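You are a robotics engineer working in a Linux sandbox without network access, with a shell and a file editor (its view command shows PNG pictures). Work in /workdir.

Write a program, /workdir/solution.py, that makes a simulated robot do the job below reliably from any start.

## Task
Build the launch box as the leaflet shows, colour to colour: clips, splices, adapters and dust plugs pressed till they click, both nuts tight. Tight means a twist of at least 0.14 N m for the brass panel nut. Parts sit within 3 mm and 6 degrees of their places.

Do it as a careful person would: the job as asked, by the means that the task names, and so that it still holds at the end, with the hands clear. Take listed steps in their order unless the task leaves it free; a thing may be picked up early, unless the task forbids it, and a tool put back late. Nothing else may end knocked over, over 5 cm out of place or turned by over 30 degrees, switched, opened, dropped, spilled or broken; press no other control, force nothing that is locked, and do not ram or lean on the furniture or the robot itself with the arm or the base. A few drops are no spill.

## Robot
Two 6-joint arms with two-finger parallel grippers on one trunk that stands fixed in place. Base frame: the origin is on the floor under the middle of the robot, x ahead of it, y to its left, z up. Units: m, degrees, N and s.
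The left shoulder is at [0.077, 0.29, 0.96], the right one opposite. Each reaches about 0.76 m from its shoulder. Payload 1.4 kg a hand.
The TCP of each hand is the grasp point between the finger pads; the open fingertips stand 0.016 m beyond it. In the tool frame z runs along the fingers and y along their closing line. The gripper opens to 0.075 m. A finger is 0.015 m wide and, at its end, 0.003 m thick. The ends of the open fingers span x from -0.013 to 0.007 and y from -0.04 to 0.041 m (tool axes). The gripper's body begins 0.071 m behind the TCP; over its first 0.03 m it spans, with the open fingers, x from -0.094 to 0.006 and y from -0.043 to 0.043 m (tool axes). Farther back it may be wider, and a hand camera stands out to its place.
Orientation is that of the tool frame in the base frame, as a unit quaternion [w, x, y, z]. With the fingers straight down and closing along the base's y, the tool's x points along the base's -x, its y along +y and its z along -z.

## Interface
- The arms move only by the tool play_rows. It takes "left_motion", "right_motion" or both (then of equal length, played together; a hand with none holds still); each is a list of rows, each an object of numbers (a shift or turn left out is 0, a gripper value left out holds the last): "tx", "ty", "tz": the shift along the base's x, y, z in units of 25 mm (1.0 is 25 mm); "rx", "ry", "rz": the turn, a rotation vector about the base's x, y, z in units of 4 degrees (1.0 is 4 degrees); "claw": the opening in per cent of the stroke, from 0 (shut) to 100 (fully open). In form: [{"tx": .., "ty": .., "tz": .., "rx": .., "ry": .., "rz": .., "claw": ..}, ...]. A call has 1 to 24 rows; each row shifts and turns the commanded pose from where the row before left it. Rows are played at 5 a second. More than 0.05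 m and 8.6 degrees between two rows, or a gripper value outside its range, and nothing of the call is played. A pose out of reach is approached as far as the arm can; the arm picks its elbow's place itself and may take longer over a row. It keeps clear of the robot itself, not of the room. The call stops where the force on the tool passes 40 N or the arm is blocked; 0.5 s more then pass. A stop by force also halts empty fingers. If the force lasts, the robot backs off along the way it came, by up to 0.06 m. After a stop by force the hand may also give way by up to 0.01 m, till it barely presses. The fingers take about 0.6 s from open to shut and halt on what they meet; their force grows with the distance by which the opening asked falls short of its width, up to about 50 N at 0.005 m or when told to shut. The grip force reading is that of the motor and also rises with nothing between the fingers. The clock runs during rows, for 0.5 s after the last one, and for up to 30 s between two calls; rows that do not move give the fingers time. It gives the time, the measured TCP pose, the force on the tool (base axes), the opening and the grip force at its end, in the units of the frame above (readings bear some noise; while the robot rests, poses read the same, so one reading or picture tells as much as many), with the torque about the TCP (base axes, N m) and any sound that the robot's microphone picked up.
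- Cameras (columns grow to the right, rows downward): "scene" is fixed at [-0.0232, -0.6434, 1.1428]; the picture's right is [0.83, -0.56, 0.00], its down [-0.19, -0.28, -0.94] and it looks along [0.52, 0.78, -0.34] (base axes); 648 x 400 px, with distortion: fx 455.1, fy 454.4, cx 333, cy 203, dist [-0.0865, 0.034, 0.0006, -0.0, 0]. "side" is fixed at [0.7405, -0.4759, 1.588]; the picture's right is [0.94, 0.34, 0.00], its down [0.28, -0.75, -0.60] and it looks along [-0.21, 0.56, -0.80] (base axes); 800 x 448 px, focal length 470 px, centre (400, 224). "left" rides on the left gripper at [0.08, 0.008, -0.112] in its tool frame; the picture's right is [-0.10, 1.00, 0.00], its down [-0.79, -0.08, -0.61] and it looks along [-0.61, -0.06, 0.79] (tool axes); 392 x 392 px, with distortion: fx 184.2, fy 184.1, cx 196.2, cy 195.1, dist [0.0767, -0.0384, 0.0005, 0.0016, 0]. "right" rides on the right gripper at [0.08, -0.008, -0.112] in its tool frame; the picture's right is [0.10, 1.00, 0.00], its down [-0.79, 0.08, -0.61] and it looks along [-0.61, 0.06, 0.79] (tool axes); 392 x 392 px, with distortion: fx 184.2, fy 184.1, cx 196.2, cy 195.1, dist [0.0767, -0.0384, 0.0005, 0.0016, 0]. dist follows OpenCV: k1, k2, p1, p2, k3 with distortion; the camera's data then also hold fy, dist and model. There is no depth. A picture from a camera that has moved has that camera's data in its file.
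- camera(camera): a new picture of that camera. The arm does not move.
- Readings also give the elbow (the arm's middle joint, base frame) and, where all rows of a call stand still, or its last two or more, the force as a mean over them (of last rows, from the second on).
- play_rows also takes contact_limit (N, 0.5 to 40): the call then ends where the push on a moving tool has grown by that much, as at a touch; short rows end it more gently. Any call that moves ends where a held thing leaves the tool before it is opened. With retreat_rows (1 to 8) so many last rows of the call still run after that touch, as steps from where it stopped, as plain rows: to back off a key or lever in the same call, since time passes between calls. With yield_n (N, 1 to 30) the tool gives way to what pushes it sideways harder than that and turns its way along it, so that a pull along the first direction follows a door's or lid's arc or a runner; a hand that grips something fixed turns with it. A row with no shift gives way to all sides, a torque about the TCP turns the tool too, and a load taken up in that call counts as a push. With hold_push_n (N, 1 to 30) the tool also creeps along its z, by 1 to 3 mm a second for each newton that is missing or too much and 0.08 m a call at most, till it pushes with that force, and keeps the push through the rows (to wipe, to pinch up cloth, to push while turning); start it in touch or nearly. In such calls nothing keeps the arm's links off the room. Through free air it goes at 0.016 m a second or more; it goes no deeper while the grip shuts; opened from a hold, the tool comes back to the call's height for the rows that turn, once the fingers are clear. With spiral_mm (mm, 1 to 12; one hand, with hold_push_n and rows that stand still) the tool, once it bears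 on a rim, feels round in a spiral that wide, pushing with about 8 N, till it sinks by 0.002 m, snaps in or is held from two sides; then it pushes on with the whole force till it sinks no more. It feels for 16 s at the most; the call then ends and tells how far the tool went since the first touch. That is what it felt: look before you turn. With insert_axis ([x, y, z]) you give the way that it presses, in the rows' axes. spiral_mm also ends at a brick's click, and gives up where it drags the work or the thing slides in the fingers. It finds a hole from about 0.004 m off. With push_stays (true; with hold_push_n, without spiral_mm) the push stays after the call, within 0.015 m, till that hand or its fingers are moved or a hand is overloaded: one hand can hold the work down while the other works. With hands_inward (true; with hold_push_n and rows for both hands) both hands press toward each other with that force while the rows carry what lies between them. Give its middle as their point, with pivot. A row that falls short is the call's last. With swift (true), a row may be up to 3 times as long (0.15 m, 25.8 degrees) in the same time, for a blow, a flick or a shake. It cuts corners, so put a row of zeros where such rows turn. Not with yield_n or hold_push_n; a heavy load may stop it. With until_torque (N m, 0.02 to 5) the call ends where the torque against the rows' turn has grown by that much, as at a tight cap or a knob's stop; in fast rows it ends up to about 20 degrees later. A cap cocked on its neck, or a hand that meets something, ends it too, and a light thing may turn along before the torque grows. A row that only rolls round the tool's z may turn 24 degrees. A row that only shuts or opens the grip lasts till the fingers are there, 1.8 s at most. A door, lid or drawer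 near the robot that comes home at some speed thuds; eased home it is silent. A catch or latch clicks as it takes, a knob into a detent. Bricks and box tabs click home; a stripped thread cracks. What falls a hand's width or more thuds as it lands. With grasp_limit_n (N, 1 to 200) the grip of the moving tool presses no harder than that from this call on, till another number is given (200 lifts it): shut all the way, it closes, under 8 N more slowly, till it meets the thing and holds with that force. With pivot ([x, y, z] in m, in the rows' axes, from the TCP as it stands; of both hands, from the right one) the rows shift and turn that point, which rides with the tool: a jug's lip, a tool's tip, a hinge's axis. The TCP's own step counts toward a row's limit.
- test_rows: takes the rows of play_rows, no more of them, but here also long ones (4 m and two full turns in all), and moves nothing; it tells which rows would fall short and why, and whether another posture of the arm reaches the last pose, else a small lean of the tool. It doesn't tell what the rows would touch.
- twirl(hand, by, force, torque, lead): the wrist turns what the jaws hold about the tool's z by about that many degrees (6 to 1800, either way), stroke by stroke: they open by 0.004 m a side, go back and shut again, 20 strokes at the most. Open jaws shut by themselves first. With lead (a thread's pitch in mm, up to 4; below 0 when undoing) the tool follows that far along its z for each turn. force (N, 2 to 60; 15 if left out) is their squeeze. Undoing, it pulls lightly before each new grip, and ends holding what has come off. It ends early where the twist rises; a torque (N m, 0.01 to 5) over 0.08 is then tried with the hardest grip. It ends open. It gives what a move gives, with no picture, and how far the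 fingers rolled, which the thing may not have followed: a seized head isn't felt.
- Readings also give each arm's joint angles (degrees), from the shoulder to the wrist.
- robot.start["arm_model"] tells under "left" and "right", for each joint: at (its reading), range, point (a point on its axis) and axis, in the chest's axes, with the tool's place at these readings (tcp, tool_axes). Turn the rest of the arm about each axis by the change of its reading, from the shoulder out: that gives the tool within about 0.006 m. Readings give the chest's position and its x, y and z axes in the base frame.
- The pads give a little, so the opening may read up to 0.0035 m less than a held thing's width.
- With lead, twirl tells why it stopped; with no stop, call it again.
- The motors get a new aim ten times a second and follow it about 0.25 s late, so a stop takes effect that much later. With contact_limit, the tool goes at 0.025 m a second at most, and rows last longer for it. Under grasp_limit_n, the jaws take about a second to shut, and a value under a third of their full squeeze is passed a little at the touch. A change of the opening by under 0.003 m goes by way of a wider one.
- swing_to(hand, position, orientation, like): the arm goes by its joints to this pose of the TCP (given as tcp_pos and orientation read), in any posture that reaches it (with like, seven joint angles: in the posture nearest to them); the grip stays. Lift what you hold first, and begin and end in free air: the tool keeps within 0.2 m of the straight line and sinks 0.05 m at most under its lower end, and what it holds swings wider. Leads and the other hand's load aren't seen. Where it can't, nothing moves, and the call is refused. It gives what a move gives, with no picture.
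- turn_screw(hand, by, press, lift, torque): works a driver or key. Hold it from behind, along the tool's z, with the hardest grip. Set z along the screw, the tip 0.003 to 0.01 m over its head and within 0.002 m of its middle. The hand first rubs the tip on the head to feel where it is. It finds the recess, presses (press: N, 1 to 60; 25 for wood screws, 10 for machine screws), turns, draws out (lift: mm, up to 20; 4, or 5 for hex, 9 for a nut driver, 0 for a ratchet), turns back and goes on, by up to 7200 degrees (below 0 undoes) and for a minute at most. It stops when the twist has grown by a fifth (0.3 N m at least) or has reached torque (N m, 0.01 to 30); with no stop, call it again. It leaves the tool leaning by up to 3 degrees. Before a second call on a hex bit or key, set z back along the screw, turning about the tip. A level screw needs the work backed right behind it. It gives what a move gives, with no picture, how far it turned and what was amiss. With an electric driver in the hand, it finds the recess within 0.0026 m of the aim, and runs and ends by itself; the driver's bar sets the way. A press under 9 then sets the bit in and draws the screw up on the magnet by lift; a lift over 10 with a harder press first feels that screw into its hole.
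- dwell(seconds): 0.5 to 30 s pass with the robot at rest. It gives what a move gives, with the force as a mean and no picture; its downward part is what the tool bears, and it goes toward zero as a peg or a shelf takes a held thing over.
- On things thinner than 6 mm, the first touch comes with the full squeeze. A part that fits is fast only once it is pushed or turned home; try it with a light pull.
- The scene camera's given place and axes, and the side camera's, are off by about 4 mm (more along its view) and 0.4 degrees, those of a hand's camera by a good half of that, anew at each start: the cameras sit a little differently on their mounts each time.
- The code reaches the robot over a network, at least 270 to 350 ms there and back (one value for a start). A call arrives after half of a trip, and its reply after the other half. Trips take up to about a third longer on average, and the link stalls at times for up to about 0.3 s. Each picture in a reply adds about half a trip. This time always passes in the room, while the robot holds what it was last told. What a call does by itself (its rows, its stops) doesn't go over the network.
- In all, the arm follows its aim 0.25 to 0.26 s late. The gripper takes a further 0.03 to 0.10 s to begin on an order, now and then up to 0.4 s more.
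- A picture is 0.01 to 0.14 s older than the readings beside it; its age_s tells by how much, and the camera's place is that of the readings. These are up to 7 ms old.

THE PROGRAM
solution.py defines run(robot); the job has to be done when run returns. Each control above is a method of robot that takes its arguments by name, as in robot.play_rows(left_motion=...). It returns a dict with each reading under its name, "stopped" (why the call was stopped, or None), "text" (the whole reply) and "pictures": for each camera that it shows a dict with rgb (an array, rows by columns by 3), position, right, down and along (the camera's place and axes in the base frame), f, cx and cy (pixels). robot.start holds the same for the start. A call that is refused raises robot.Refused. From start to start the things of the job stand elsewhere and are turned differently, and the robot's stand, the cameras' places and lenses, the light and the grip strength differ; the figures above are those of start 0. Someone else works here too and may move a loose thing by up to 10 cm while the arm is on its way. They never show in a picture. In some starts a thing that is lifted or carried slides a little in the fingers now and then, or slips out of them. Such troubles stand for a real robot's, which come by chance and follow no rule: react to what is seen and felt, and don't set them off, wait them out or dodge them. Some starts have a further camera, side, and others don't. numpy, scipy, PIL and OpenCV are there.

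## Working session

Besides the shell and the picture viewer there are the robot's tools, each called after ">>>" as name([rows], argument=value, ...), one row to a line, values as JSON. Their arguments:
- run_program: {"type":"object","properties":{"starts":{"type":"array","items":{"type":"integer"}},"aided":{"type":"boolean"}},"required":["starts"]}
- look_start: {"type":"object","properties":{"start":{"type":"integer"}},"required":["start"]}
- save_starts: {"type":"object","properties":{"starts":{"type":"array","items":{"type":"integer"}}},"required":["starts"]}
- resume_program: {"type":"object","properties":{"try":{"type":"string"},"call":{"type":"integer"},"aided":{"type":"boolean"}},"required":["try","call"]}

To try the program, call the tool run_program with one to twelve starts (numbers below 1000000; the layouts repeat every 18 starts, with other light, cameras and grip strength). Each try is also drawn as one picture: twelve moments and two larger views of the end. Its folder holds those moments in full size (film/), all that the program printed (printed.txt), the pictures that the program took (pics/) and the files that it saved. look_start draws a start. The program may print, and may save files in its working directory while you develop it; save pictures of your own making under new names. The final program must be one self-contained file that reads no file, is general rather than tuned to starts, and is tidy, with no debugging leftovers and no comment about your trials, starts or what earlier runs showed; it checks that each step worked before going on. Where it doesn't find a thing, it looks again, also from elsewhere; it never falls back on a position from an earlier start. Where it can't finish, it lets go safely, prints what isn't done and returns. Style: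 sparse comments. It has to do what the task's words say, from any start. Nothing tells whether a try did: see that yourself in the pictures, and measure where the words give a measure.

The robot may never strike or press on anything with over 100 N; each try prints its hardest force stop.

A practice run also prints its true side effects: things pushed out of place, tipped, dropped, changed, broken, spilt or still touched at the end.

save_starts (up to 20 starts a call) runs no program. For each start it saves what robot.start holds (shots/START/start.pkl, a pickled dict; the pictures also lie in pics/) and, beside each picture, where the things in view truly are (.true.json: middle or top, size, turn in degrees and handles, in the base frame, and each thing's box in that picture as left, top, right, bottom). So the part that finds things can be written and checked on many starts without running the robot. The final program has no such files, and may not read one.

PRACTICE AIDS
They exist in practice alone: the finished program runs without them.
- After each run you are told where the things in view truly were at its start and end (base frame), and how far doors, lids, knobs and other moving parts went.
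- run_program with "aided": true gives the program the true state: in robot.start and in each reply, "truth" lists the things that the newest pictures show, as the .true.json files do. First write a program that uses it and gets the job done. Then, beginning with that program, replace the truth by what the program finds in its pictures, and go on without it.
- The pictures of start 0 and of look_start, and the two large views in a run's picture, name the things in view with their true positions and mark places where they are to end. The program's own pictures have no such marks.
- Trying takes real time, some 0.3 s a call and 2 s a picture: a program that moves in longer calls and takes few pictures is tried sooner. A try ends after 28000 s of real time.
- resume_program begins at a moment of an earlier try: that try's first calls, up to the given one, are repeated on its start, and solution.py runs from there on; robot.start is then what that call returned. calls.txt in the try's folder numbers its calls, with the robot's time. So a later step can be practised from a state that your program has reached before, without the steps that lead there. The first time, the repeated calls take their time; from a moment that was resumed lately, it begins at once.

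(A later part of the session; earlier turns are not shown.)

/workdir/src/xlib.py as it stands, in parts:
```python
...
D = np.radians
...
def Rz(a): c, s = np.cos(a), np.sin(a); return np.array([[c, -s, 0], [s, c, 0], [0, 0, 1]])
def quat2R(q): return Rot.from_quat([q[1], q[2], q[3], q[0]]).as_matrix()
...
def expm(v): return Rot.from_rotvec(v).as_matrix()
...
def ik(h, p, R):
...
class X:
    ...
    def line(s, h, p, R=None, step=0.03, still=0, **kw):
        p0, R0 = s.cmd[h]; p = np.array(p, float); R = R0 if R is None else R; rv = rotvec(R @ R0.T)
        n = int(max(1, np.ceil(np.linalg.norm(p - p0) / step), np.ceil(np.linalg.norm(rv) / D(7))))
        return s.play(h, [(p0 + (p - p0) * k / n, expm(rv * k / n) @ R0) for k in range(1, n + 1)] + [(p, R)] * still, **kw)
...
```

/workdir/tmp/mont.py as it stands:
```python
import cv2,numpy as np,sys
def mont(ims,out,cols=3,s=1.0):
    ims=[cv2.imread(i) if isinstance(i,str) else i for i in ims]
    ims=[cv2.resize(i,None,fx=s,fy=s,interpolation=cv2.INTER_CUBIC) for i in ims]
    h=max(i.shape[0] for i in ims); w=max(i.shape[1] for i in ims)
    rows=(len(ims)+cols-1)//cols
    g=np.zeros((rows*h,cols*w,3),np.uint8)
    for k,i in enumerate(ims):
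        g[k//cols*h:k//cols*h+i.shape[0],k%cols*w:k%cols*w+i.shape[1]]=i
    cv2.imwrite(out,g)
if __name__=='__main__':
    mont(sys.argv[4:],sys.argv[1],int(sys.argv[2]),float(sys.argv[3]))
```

View /workdir/tmp/b.png

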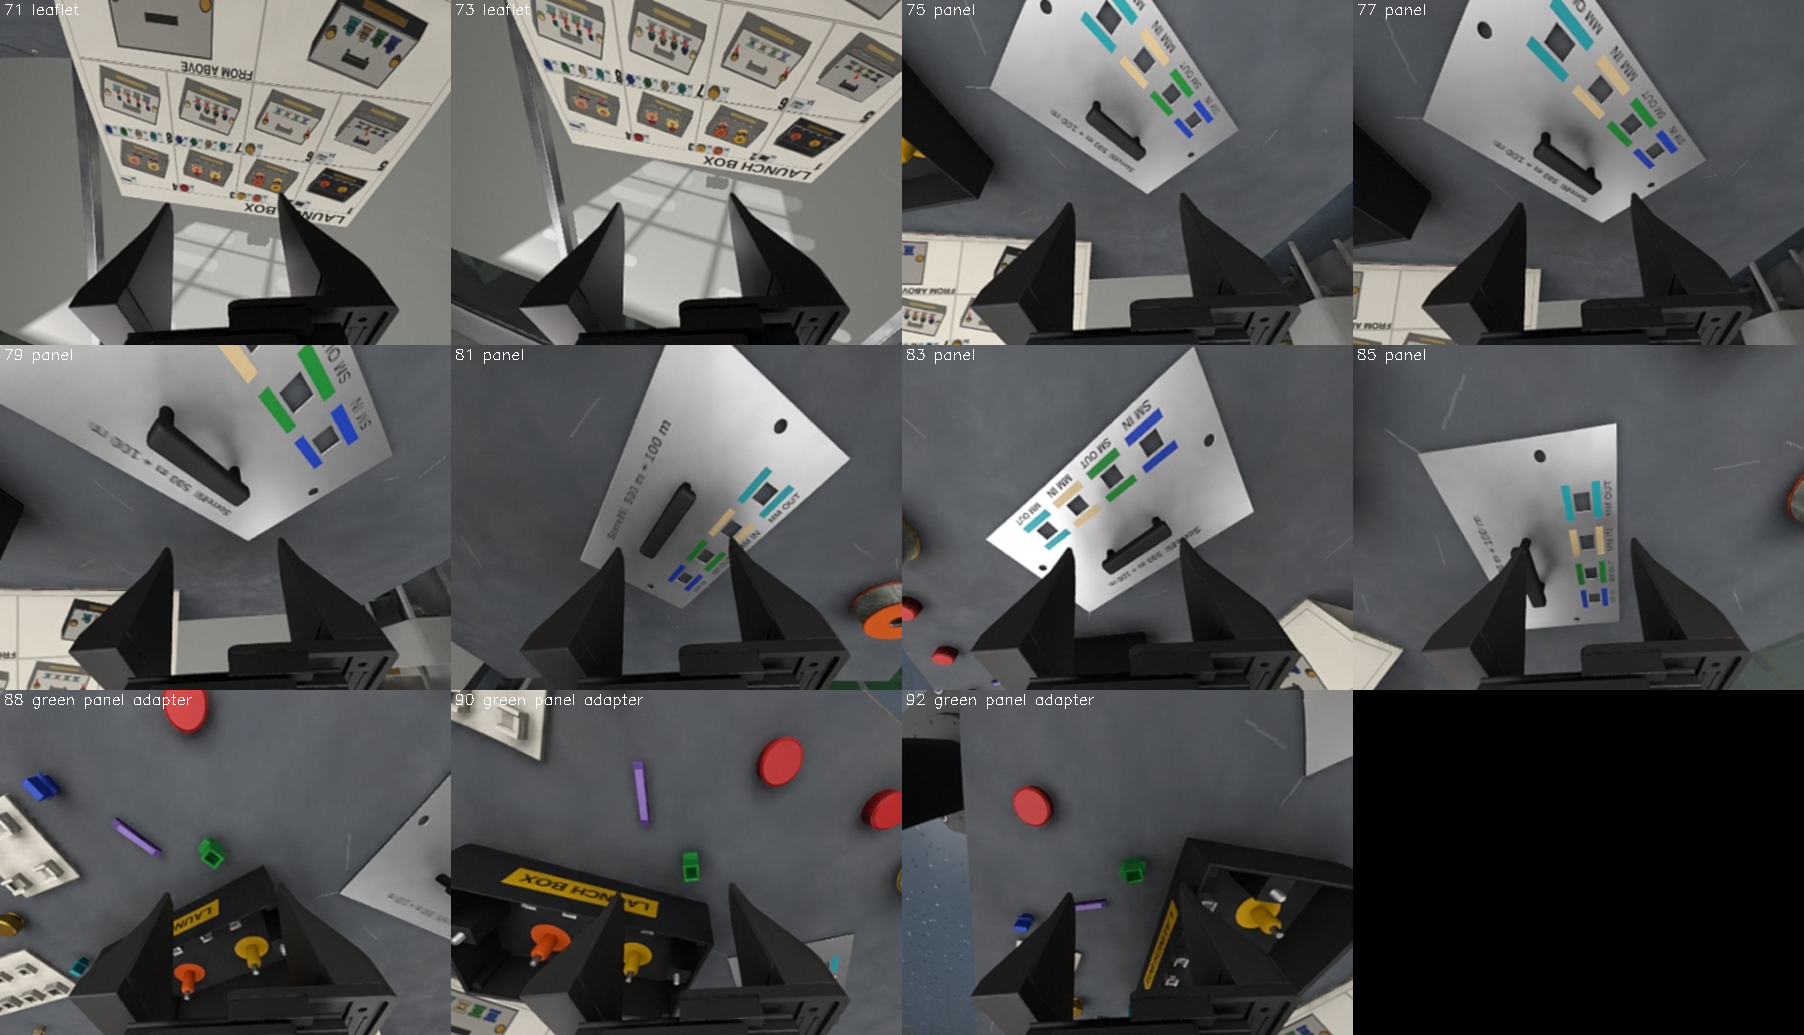

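View /workdir/tmp/a.png

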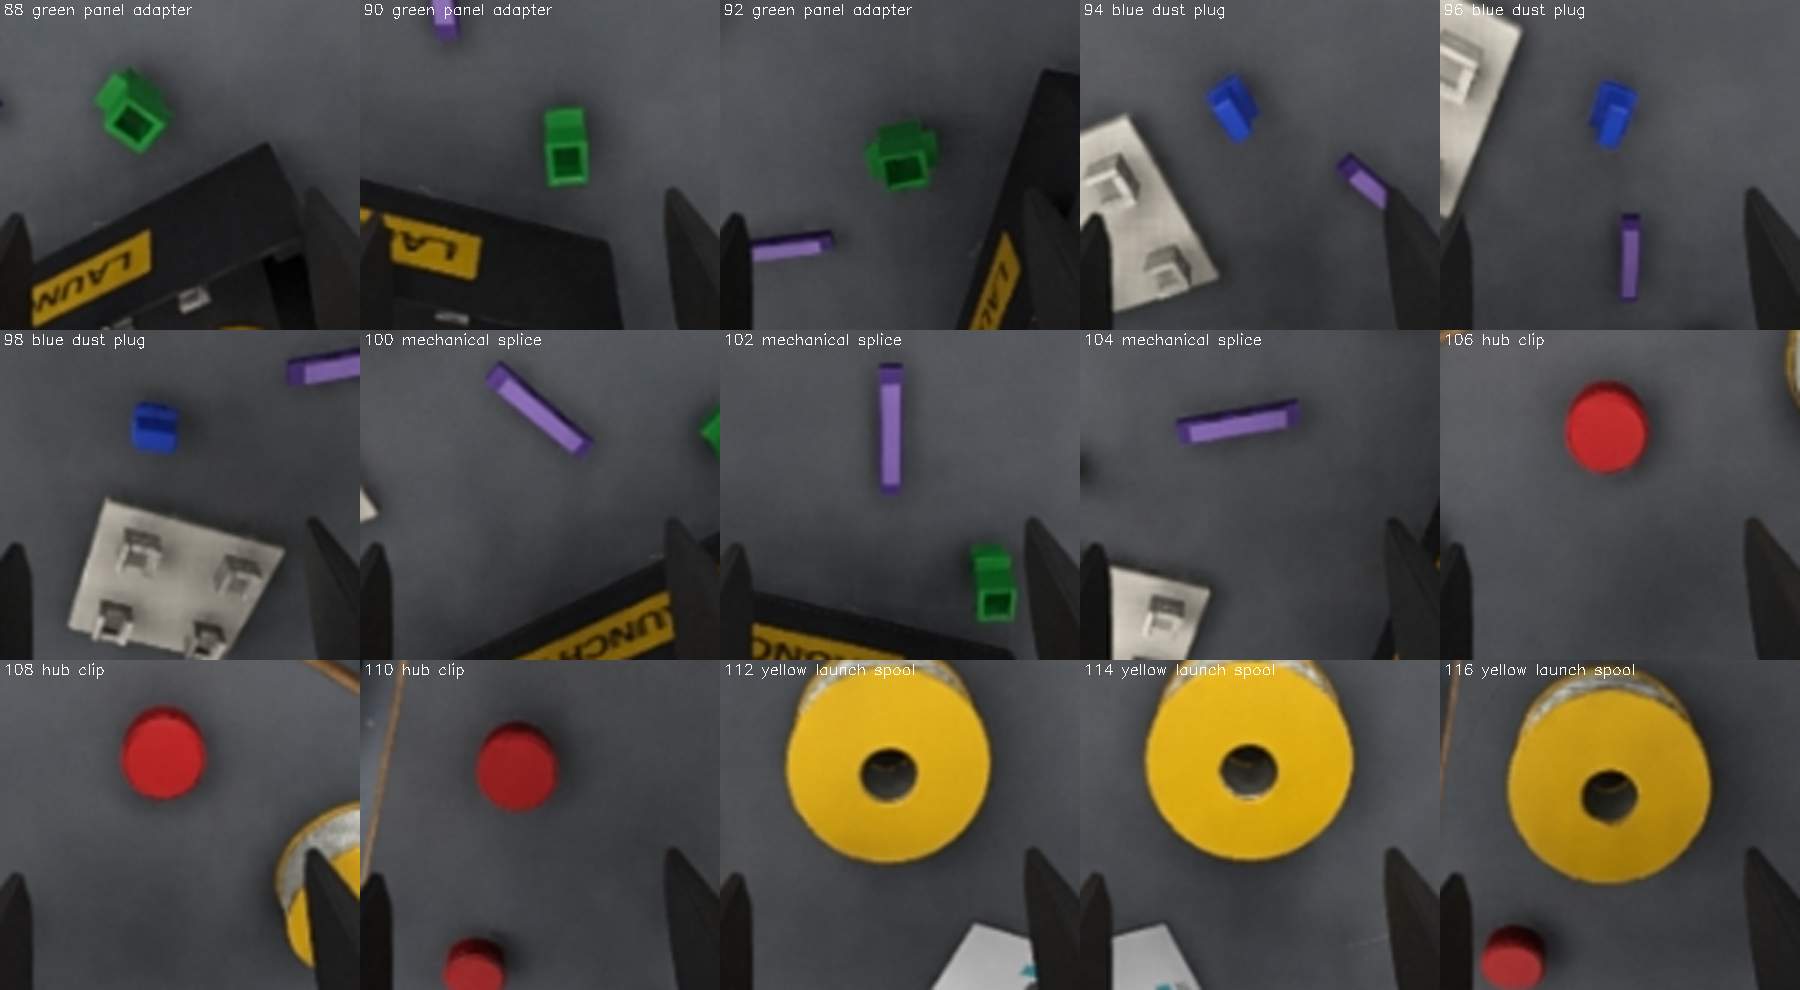

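```bash
cd /workdir; cat > tmp/t4.py <<'E'
import sys; sys.path.insert(0,'/workdir/src')
from xlib import *
np.set_printoptions(precision=2,suppress=True,linewidth=200)
for run in sys.argv[1:]:
    L=pickle.load(open(f'/workdir/runs/{run}/log.pkl','rb'))
    q0=None
    for l in L:
        if l['kind']=='move' and l['h']=='left':
            r=l['r']; q=ik('left',np.array(r['left_tcp_pos']),quat2R(r['left_orientation'])); qc=ik('left',*l['cmd'])
            if q0 is None: q0=qc
            if l['tag'] in('ramp','rand','still'): print(l['tag'],np.degrees(qc-q0),np.degrees(q-q0),np.degrees(qc-q),r['left_force'])
E
python3 tmp/t4.py 004_start0
```

```text
ramp [0.15 0.15 0.15 0.4  0.4  0.4 ] [-0.12  0.01 -0.76  0.86  0.13 -0.01] [ 0.27  0.14  0.91 -0.46  0.27  0.41] [-3.3, -0.7, 0.6]
ramp [0.3 0.3 0.3 0.8 0.8 0.8] [ 0.03  0.   -0.64  0.95  0.27  0.49] [ 0.27  0.3   0.94 -0.15  0.53  0.31] [1.8, -0.6, 1.5]
ramp [0.45 0.45 0.45 1.2  1.2  1.2 ] [ 0.25  0.01 -0.2   1.16  0.58  1.17] [0.2  0.44 0.65 0.04 0.62 0.03] [0.8, -0.5, 1.6]
ramp [0.6 0.6 0.6 1.6 1.6 1.6] [0.6  0.08 0.22 1.19 1.09 1.42] [-0.    0.52  0.38  0.41  0.51  0.18] [-0.3, 0.0, 2.0]
ramp [0.75 0.75 0.75 2.   2.   2.  ] [0.57 0.48 0.22 1.71 1.19 1.74] [0.18 0.27 0.53 0.29 0.81 0.26] [0.1, -1.0, 1.0]
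ramp [0.9 0.9 0.9 2.4 2.4 2.4] [0.9  0.52 0.82 1.7  1.92 2.44] [ 0.    0.38  0.08  0.7   0.48 -0.04] [-3.8, -0.9, 0.9]
ramp [1.05 1.05 1.05 2.8  2.8  2.8 ] [0.92 0.57 0.8  2.09 2.19 2.48] [0.13 0.48 0.25 0.71 0.61 0.32] [-4.1, -0.4, 1.3]
ramp [1.2 1.2 1.2 3.2 3.2 3.2] [0.98 0.77 0.86 2.62 2.59 3.02] [0.22 0.43 0.34 0.58 0.61 0.18] [-1.6, -0.9, 0.9]
ramp [1.05 1.05 1.05 2.8  2.8  2.8 ] [0.93 0.74 0.9  2.61 2.48 2.97] [ 0.12  0.31  0.15  0.19  0.32 -0.17] [-0.3, -0.2, 1.1]
ramp [0.9 0.9 0.9 2.4 2.4 2.4] [1.02 0.71 0.91 2.5  2.59 2.84] [-0.12  0.19 -0.01 -0.1  -0.19 -0.44] [0.1, 0.1, -0.6]
ramp [0.75 0.75 0.75 2.   2.   2.  ] [0.69 0.74 0.86 2.34 1.91 2.25] [ 0.06  0.01 -0.11 -0.34  0.09 -0.25] [-0.3, -0.1, -0.7]
ramp [0.6 0.6 0.6 1.6 1.6 1.6] [0.76 0.76 0.87 1.99 1.76 2.07] [-0.16 -0.16 -0.27 -0.39 -0.16 -0.47] [-2.7, 0.4, -0.3]
ramp [0.45 0.45 0.45 1.2  1.2  1.2 ] [0.68 0.81 0.68 1.78 1.74 1.77] [-0.23 -0.36 -0.23 -0.58 -0.54 -0.57] [-3.7, 1.3, -2.8]
ramp [0.3 0.3 0.3 0.8 0.8 0.8] [0.67 0.7  0.81 1.13 1.11 1.04] [-0.37 -0.4  -0.51 -0.33 -0.31 -0.24] [-1.0, 1.3, 0.0]
ramp [0.15 0.15 0.15 0.4  0.4  0.4 ] [0.5  0.75 0.54 0.59 0.68 0.97] [-0.35 -0.6  -0.39 -0.19 -0.28 -0.57] [4.0, 1.2, -1.1]
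ramp [ 0.  0.  0.  0. -0.  0.] [ 0.29  0.68 -0.05  0.5   0.25  0.41] [-0.29 -0.68  0.05 -0.5  -0.25 -0.41] [-4.1, 1.8, -1.8]
ramp [-0.15 -0.15 -0.15 -0.4  -0.4  -0.4 ] [-0.    0.36 -0.03 -0.07 -0.2  -0.23] [-0.15 -0.51 -0.12 -0.33 -0.2  -0.17] [6.9, -1.0, -0.8]
ramp [-0.3 -0.3 -0.3 -0.8 -0.8 -0.8] [-0.03  0.25 -0.06 -0.58 -0.52 -0.37] [-0.27 -0.55 -0.24 -0.22 -0.28 -0.43] [-2.1, 1.7, -1.3]
ramp [-0.45 -0.45 -0.45 -1.2  -1.2  -1.2 ] [-0.27  0.26 -0.1  -0.94 -1.03 -0.72] [-0.18 -0.71 -0.35 -0.26 -0.17 -0.48] [0.3, 0.6, -0.8]
ramp [-0.6 -0.6 -0.6 -1.6 -1.6 -1.6] [-0.34  0.14 -0.09 -1.25 -1.33 -1.13] [-0.26 -0.74 -0.51 -0.35 -0.27 -0.47] [0.5, 1.8, -2.1]
ramp [-0.75 -0.75 -0.75 -2.   -2.   -2.  ] [-0.41  0.15 -0.42 -1.34 -1.63 -1.65] [-0.34 -0.9  -0.33 -0.66 -0.37 -0.35] [-2.1, 1.0, -2.9]
ramp [-0.9 -0.9 -0.9 -2.4 -2.4 -2.4] [-0.48 -0.03 -0.57 -2.   -1.9  -1.93] [-0.42 -0.87 -0.33 -0.4  -0.5  -0.47] [1.0, 0.7, -1.8]
ramp [-1.05 -1.05 -1.05 -2.8  -2.8  -2.8 ] [-0.77 -0.23 -0.65 -2.19 -2.58 -2.54] [-0.28 -0.82 -0.4  -0.61 -0.22 -0.26] [-1.0, 0.6, -2.1]
ramp [-1.2 -1.2 -1.2 -3.2 -3.2 -3.2] [-0.87 -0.3  -0.8  -2.76 -2.71 -2.62] [-0.33 -0.9  -0.4  -0.44 -0.49 -0.58] [-4.3, 2.0, -2.0]
ramp [-1.05 -1.05 -1.05 -2.8  -2.8  -2.8 ] [-0.91 -0.27 -0.97 -2.62 -2.71 -2.54] [-0.14 -0.78 -0.08 -0.18 -0.09 -0.26] [-2.2, 1.6, -2.0]
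ramp [-0.9 -0.9 -0.9 -2.4 -2.4 -2.4] [-0.82 -0.39 -0.84 -2.76 -2.62 -2.57] [-0.08 -0.51 -0.06  0.36  0.22  0.17] [3.8, -0.1, -1.4]
ramp [-0.75 -0.75 -0.75 -2.   -2.   -2.  ] [-0.81 -0.46 -0.69 -2.64 -2.46 -2.33] [ 0.06 -0.29 -0.06  0.64  0.46  0.33] [1.9, -0.6, -0.3]
ramp [-0.6 -0.6 -0.6 -1.6 -1.6 -1.6] [-0.65 -0.37 -0.85 -1.93 -2.12 -2.2 ] [ 0.05 -0.23  0.25  0.33  0.52  0.6 ] [4.5, -1.4, 0.2]
ramp [-0.45 -0.45 -0.45 -1.2  -1.2  -1.2 ] [-0.63 -0.41 -0.48 -1.84 -1.81 -1.96] [ 0.18 -0.04  0.03  0.64  0.61  0.76] [4.3, -1.3, 0.7]
ramp [-0.3 -0.3 -0.3 -0.8 -0.8 -0.8] [-0.52 -0.33 -0.23 -1.46 -1.22 -1.07] [ 0.22  0.03 -0.07  0.66  0.42  0.27] [-2.5, -0.5, -0.3]
ramp [-0.15 -0.15 -0.15 -0.4  -0.4  -0.4 ] [-0.55 -0.46  0.13 -1.26 -1.04 -1.  ] [ 0.4   0.31 -0.28  0.86  0.64  0.6 ] [2.6, -1.3, 0.3]
ramp [ 0.  0.  0.  0. -0.  0.] [-0.32 -0.35  0.14 -0.65 -0.46 -0.43] [ 0.32  0.35 -0.14  0.65  0.46  0.43] [-1.6, 0.0, 0.5]
rand [ 0.49 -0.83 -1.65 -4.64  3.01  3.96] [ 0.14 -0.41 -0.89 -4.12  2.35  3.47] [ 0.35 -0.42 -0.76 -0.52  0.66  0.49] [-5.8, -0.4, -2.3]
still [ 0.49 -0.83 -1.65 -4.64  3.01  3.96] [ 0.14 -0.49 -0.84 -4.19  2.34  3.47] [ 0.35 -0.33 -0.81 -0.45  0.67  0.49] [-0.7, -0.6, -1.8]
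rand [ 0.38  0.83  0.16  4.18  3.03 -4.77] [ 0.09 -0.33  0.28  3.45  2.55 -4.42] [ 0.29  1.16 -0.12  0.72  0.48 -0.36] [0.4, 0.1, 1.3]
still [ 0.38  0.83  0.16  4.18  3.03 -4.77] [ 0.1  -0.26  0.22  3.56  2.57 -4.41] [ 0.28  1.08 -0.06  0.62  0.46 -0.36] [0.4, 0.1, 1.6]
rand [ 1.29 -1.68  0.83 -3.11  3.49  0.4 ] [ 0.9  -0.71  0.43 -2.39  2.91  0.03] [ 0.39 -0.97  0.4  -0.73  0.58  0.37] [2.2, -0.3, -1.1]
still [ 1.29 -1.68  0.83 -3.11  3.49  0.4 ] [ 0.98 -0.74  0.45 -2.39  3.02 -0.01] [ 0.31 -0.94  0.38 -0.72  0.46  0.41] [2.5, -2.2, -1.6]
rand [-0.72 -0.28 -1.7  -3.61  1.64  1.41] [-0.37 -0.76 -0.9  -3.54  1.89  0.92] [-0.35  0.49 -0.8  -0.07 -0.25  0.49] [-9.2, 1.5, -1.8]
rand [ 0.42 -0.42  1.79  4.62  1.78  1.44] [-0.08 -0.72  1.18  4.51  1.88  1.04] [ 0.49  0.31  0.61  0.1  -0.09  0.41] [0.7, -0.5, 2.5]
rand [ 0.68 -0.4  -1.31  2.13  0.24 -1.82] [-0.02 -0.67 -0.56  2.31  0.51 -1.96] [ 0.7   0.27 -0.76 -0.18 -0.26  0.14] [-7.0, -0.3, -0.1]
rand [-0.05  1.4   1.56 -1.37  0.69 -1.71] [-0.21  0.66  0.95 -0.79  0.7  -1.93] [ 0.16  0.74  0.61 -0.57 -0.02  0.21] [3.7, -0.5, 1.3]
rand [ 0.34 -0.58 -0.39  3.75 -2.62  1.18] [-0.02  0.15  0.56  3.28 -2.28  0.7 ] [ 0.36 -0.73 -0.95  0.47 -0.34  0.48] [2.6, -0.5, -2.5]
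rand [-1.5   1.2   1.03 -2.5   3.61 -4.24] [-0.99  0.92  0.34 -1.58  3.2  -3.64] [-0.5   0.28  0.69 -0.93  0.41 -0.6 ] [-1.4, 1.0, 1.2]
rand [-0.59 -1.26 -0.18  2.84 -2.59 -4.3 ] [-0.73 -0.05  0.16  2.57 -2.1  -3.87] [ 0.14 -1.21 -0.34  0.28 -0.49 -0.43] [-1.8, -0.9, -2.9]
rand [-0.34 -1.09 -1.47  0.77 -1.93  1.65] [-0.54 -0.17 -0.86  0.93 -1.98  1.18] [ 0.2  -0.91 -0.62 -0.16  0.04  0.47] [-4.0, -0.7, -1.4]
rand [-1.08  1.59 -0.49 -3.79  1.24  4.1 ] [-0.85  0.26 -0.42 -3.72  0.75  3.82] [-0.23  1.33 -0.06 -0.07  0.49  0.28] [1.2, 0.4, 2.2]
rand [-0.21  1.64 -0.   -0.72  1.15  4.75] [-0.56  0.59  0.18 -1.19  0.77  4.36] [ 0.35  1.05 -0.18  0.47  0.39  0.39] [2.8, -0.5, 0.8]
rand [ 1.62 -0.14  0.93 -0.02  0.28  2.74] [ 1.12  0.39  0.89 -0.63  0.41  3.07] [ 0.5  -0.53  0.04  0.6  -0.12 -0.33] [4.3, -1.5, -0.7]
rand [-0.31  0.84  0.76  4.15 -3.7   2.2 ] [-0.01  0.51  0.74  4.1  -3.57  2.35] [-0.3   0.33  0.02  0.05 -0.13 -0.15] [-3.5, 2.1, -0.2]
```

```bash
cd /workdir; cat > tmp/ov.py <<'E'
import sys; sys.path.insert(0,'/workdir/src'); sys.path.insert(0,'/workdir/tmp')
from xlib import *
import cv2
from mont import mont
def proj(pic,P):
    R=np.array([pic['right'],pic['down'],pic['along']]); X=(np.atleast_2d(P)-pic['position'])@R.T
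    K=np.array([[pic['f'],0,pic['cx']],[0,pic.get('fy',pic['f']),pic['cy']],[0,0,1]])
    return cv2.projectPoints(X,np.zeros(3),np.zeros(3),K,np.array(pic.get('dist',np.zeros(5)),float))[0][:,0],X[:,2]
if __name__=='__main__':
    L=pickle.load(open(f'/workdir/runs/{sys.argv[1]}/log.pkl','rb')); ims=[]; s=1.5
    for i in map(int,sys.argv[2].split(',')):
        l=L[i]; pic=l['pic']; im=cv2.resize(np.ascontiguousarray(pic['rgb'][:300,:,::-1]),None,fx=s,fy=s,interpolation=cv2.INTER_CUBIC)
        for t in l['truth']:
            sz=np.array(t['size']); 
            if 'port' in t['name']: t=dict(t); t['centre']=[*t['centre'][:2],.741]; sz[2]=.002
            C=np.array([[a,b,c] for a in(-.5,.5) for b in(-.5,.5) for c in(-.5,.5)])*sz@Rz(D(t['yaw'])).T+t['centre']
            for a in range(8):
                for b in range(a):
                    if bin(a^b).count('1')==1:
                        u,z=proj(pic,np.linspace(C[a],C[b],8))
                        if z.min()>.03 and abs(u).max()<700: cv2.polylines(im,[np.int32((u+.5)*s*16-8)],False,(0,255,0),1,cv2.LINE_AA,4)
        ims.append(im)
    mont(ims,'/workdir/tmp/a.png',3)
E
python3 tmp/ov.py 004_start0 53,61,75,83,85,92
```

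```text
(no output)
```

View /workdir/tmp/a.png

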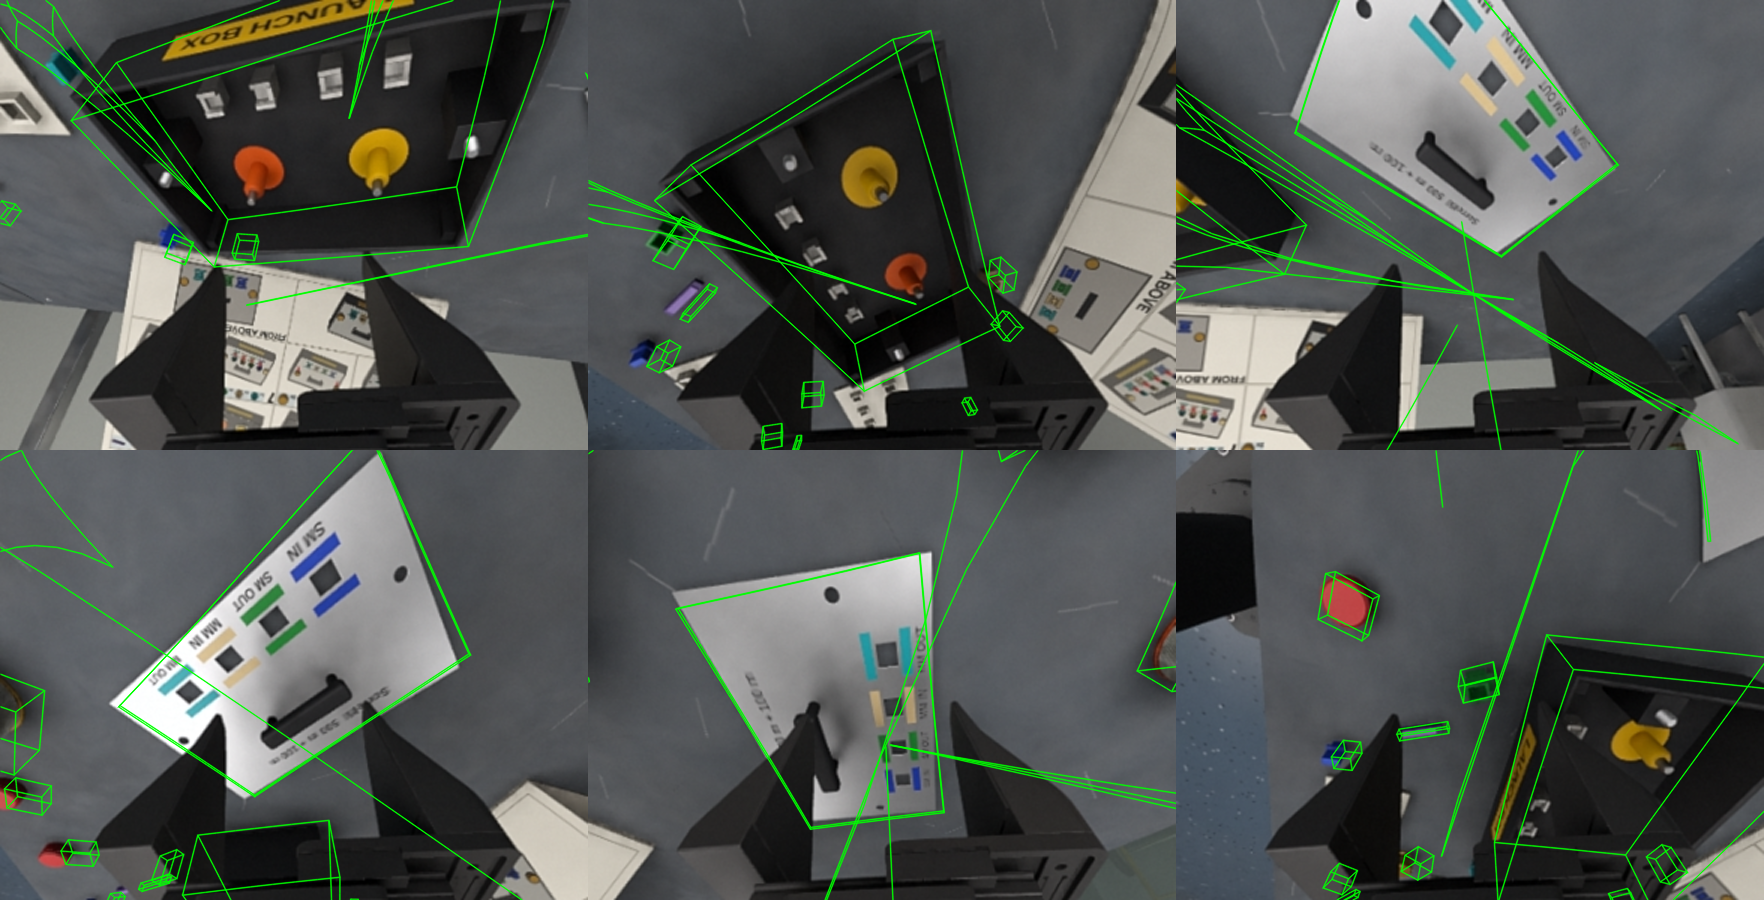

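```bash
cd /workdir; cat > src/vis0.py <<'E'
import numpy as np, cv2
from xlib import *

def pose(R=None, p=(0, 0, 0)):
    T = np.eye(4); T[:3, 3] = p
    if R is not None: T[:3, :3] = R
    return T
def inv(T): return pose(T[:3, :3].T, -T[:3, :3].T @ T[:3, 3])
def apply(T, X): return np.asarray(X) @ T[:3, :3].T + T[:3, 3]
def twist(v): return pose(expm(v[3:]), v[:3])
def unit(v): return v / (np.linalg.norm(v, axis=-1, keepdims=True) + 1e-12)

class View:
    def __init__(s, pic):
        s.rgb = np.asarray(pic['rgb'], np.float32); s.h, s.w = s.rgb.shape[:2]
        s.f = np.array([pic['f'], pic.get('fy', pic['f'])]); s.c = np.array([pic['cx'], pic['cy']], float)
        s.k = np.array(pic.get('dist', np.zeros(5)), float)
        U, _, Vt = np.linalg.svd(np.column_stack([pic['right'], pic['down'], pic['along']]))
        s.T = pose(U @ Vt, pic['position'])
    def distort(s, n):
        x, y = n[..., 0], n[..., 1]; r = np.minimum(x * x + y * y, 2.4); k1, k2, p1, p2, k3 = s.k
        g = 1 + r * (k1 + r * (k2 + r * k3))
        return np.stack([x * g + 2 * p1 * x * y + p2 * (r + 2 * x * x), y * g + p1 * (r + 2 * y * y) + 2 * p2 * x * y], -1)
    def project(s, X):
        return s.distort(X[..., :2] / np.maximum(X[..., 2:], 1e-3)) * s.f + s.c
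    def rays(s, uv):
        d = (np.asarray(uv, float) - s.c) / s.f; n = d.copy()
        for _ in range(8): n += d - s.distort(n)
        return unit(np.concatenate([n, np.ones_like(n[..., :1])], -1))
    def sample(s, uv, img=None):
        uv = uv.astype(np.float32)
        return cv2.remap(s.rgb if img is None else img, uv[..., 0], uv[..., 1], cv2.INTER_CUBIC, borderMode=cv2.BORDER_REPLICATE)

def box(x, y, z0, z1, dx, dy, col): return (0, np.array([x, y, (z0 + z1) / 2]) * 1e-3, np.array([dx, dy, z1 - z0]) * 5e-4, col)
def cyl(x, y, z0, z1, d, col): return (1, np.array([x, y, (z0 + z1) / 2]) * 1e-3, np.array([d, d, z1 - z0]) * 5e-4, col)

def cast(solids, o, d):
    best = np.full(len(d), np.inf); idx = np.full(len(d), -1); nrm = np.zeros_like(d)
    d = np.where(abs(d) < 1e-9, 1e-9, d)
    for i, (kind, c, h, _) in enumerate(solids):
        e = o - c; a = (-np.sign(d) * h - e) / d; b = (np.sign(d) * h - e) / d
        if kind:
            A = d[:, 0] ** 2 + d[:, 1] ** 2; B = d[:, :2] @ e[:2]; q = B * B - A * (e[:2] @ e[:2] - h[0] ** 2)
            r = np.sqrt(np.maximum(q, 0)); a[:, 0] = a[:, 1] = np.where(q > 0, (-B - r) / A, np.inf); b[:, 0] = b[:, 1] = (-B + r) / A
        t = a.max(1); m = np.flatnonzero((t < b.min(1)) & (t > 0) & (t < best))
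        ax = a[m].argmax(1); n = -np.sign(d[m]) * (ax[:, None] == np.arange(3))
        if kind: n = np.where(ax[:, None] < 2, unit((e + d[m] * t[m, None]) * [1, 1, 0]), n)
        best[m] = t[m]; idx[m] = i; nrm[m] = n
    return best, idx, nrm

def edge_points(solids, o, step=0.003):
    P, T, I = [], [], []
    def seg(a, b, i):
        n = max(2, int(np.linalg.norm(b - a) / step)); n = min(n, 24)
        P.append(a + (b - a) * (np.arange(n)[:, None] + 1) / (n + 1)); T.append(np.tile(unit(b - a), (n, 1))); I.append(np.full(n, i))
    for i, (kind, c, h, _) in enumerate(solids):
        flat = h[2] < 1e-4
        if kind:
            n = int(np.clip(6.3 * h[0] / step, 10, 36)); a = np.arange(n) * 2 * np.pi / n
            for z in ((1,) if flat else (-1, 1)):
                P.append(c + np.c_[h[0] * np.cos(a), h[0] * np.sin(a), np.full(n, z * h[2])]); T.append(np.c_[-np.sin(a), np.cos(a), 0 * a]); I.append(np.full(n, i))
            e = (o - c)[:2]; r = np.linalg.norm(e)
            if r > h[0] and h[2] > 1e-3:
                for sg in (-1, 1):
                    b = np.arctan2(e[1], e[0]) + sg * np.arccos(h[0] / r); m = c + [h[0] * np.cos(b), h[0] * np.sin(b), 0]
                    seg(m - [0, 0, h[2]], m + [0, 0, h[2]], i)
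        else:
            for ax in range(3):
                if h[ax] < 1e-3: continue
                u, v = (ax + 1) % 3, (ax + 2) % 3
                for su in ((1,) if h[u] < 1e-4 else (-1, 1)):
                    for sv in ((1,) if h[v] < 1e-4 else (-1, 1)):
                        m = c.copy(); m[u] += su * h[u]; m[v] += sv * h[v]; e = np.eye(3)[ax] * h[ax]
                        seg(m - e, m + e, i)
    return np.vstack(P), np.vstack(T), np.concatenate(I)

COL = dict(table=(95, 98, 104), black=(35, 35, 37), alu=(185, 185, 188), white=(190, 188, 182), steel=(150, 150, 155), hole=(60, 60, 64),
           yellow=(215, 165, 20), orange=(215, 80, 25), red=(180, 35, 35), purple=(120, 80, 170), brass=(170, 130, 40),
           blue=(30, 55, 185), green=(40, 130, 55), beige=(200, 170, 115), teal=(45, 155, 165))

def gripper_mask(v):
    m = np.zeros((v.h, v.w), np.uint8)
    cv2.fillPoly(m, [np.int32([[0, 262], [55, 255], [140, 170], [153, 170], [153, 255], [255, 255], [238, 163], [250, 163], [325, 225], [355, 262], [392, 262], [392, 392], [0, 392]])], 1)
    return m > 0

def find_edges(v, solids, M, reach, mask=None, step=0.003, least=8):
    """M: model -> camera.  Returns model points, image normals, measured image points, weights."""
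    o = inv(M)[:3, 3]; P, T, I = edge_points(solids, o, step)
    X = apply(M, P); uv = v.project(X)
    k = (X[:, 2] > 0.03) & (uv > 3).all(1) & (uv < [v.w - 4, v.h - 4]).all(1)
    P, T, I, uv = P[k], T[k], I[k], uv[k]
    k = cast(solids, o, unit(P - o))[0] > np.linalg.norm(P - o, axis=1) - 4e-4
    if mask is not None: k &= ~mask[np.int32(uv[:, 1] + .5), np.int32(uv[:, 0] + .5)]
    P, T, I, uv = P[k], T[k], I[k], uv[k]
    if not len(P): return P, uv, uv, np.zeros(0), I
    t = unit(v.project(apply(M, P + T * 1e-4)) - uv); N = np.c_[-t[:, 1], t[:, 0]]
    cols = np.array([COL[s[3]] for s in solids] + [COL['table']], float)
    side = [cols[cast(solids, o, v.rays(uv + N * e) @ M[:3, :3])[1]] for e in (-1.4, -.3, .3, 1.4)]
    dc = side[2] - side[1]
    k = (abs(dc).sum(1) > 0) & (side[0] == side[1]).all(1) & (side[2] == side[3]).all(1)
    P, I, uv, N, dc = P[k], I[k], uv[k], N[k], unit(dc[k])
    if not len(P): return P, uv, uv, np.zeros(0), I
    s = np.arange(-reach - .75, reach + .76, .25); t = np.c_[N[:, 1], -N[:, 0]]
    g = sum(v.sample(uv[:, None] + N[:, None] * s[:, None] + t[:, None] * e) for e in (-.7, 0, .7)) / 3
    g = np.einsum('nsc,nc->ns', g, dc); g = g[:, 4:] - g[:, :-4]; s = s[2:-2]
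    peak = (g[:, 1:-1] >= g[:, :-2]) & (g[:, 1:-1] > g[:, 2:])
    j = (g[:, 1:-1] * peak * np.exp(-.5 * (s[1:-1] / reach) ** 2)).argmax(1); r = np.arange(len(P))
    a, b, c = g[r, j], g[r, j + 1], g[r, j + 2]
    off = s[j + 1] + .125 * (a - c) / np.minimum(a - 2 * b + c, -1e-6)
    w = np.where(peak[r, j] & (b > least), np.clip(b / 30, 0, 1), 0)
    return P, N, uv + N * np.where(w > 0, off, 0)[:, None], w, I

def fit_edges(v, solids, M, reaches=(12, 8, 5, 3, 2, 2), mask=None):
    for reach in reaches:
        P, N, m, w, I = find_edges(v, solids, M, reach, mask)
        for _ in range(5):
            f = lambda M: ((v.project(apply(M, P)) - m) * N).sum(1)
            r = f(M); J = np.column_stack([(f(M @ twist(e * 1e-5)) - r) / 1e-5 for e in np.eye(6)])
            W = w / (1 + (r / (.15 * reach)) ** 2)
            H = J.T @ (J * W[:, None]) + np.diag([1e4] * 3 + [1e2] * 3)
            M = M @ twist(-np.linalg.solve(H, J.T @ (W * r)))
    return M, (P, N, m, w, f(M))

def draw(v, solids, M, s=3, mask=None, crop=(0, 0, 392, 300)):
    im = cv2.resize(np.ascontiguousarray(np.uint8(v.rgb[..., ::-1])), None, fx=s, fy=s, interpolation=cv2.INTER_CUBIC)
    o = inv(M)[:3, 3]; P, T, I = edge_points(solids, o, .001)
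    k = (cast(solids, o, unit(P - o))[0] > np.linalg.norm(P - o, axis=1) - 4e-4) & (apply(M, P)[:, 2] > .03)
    for u in (v.project(apply(M, P[k])) + .5) * s - .5:
        if abs(u).max() < 5000: cv2.circle(im, (int(u[0] * 16), int(u[1] * 16)), 10, (255, 0, 255), -1, cv2.LINE_AA, 4)
    return im[int(crop[1] * s):int(crop[3] * s), int(crop[0] * s):int(crop[2] * s)]
E
cat > tmp/t5.py <<'E'
import sys; sys.path.insert(0,'/workdir/src')
from vis0 import *
from mont import mont
L=pickle.load(open('/workdir/runs/004_start0/log.pkl','rb'))
S=[box(0,0,1.99,2,198,128,'alu')]
ims=[];rect=[]
for i in (81,83,85,75):
    l=L[i]; v=View(l['pic']); t=[t for t in l['truth'] if 'port' in t['name']][0]
    W=pose(Rz(D(t['yaw'])),[*t['centre'][:2],.74])
    M,info=fit_edges(v,S,inv(v.T)@W,mask=gripper_mask(v))
    print(i,np.std(info[4][info[3]>0]))
    xs,ys=np.meshgrid(np.arange(-105,105,.25),np.arange(70,-70,-.25))
    X=np.stack([xs,ys,0*xs+2],-1)*1e-3
    im=np.uint8(np.clip(v.sample(v.project(apply(M,X))),0,255))[...,::-1].copy()
    for g in range(-100,101,10):
        cv2.line(im,(int((g+105)*4),0),(int((g+105)*4),560),(0,0,255) if g%50==0 else (0,200,255),1) if i==75 else None
        cv2.line(im,(0,int((70-g)*4)),(840,int((70-g)*4)),(0,0,255) if g%50==0 else (0,200,255),1) if i==75 else None
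    rect.append(im)
mont(rect,'/workdir/tmp/a.png',2)
E
cd tmp; python3 t5.py
```

```text
81 0.08587129529211113
83 0.14365607159776808
85 0.1155619244881852
75 0.08067168270617124
```

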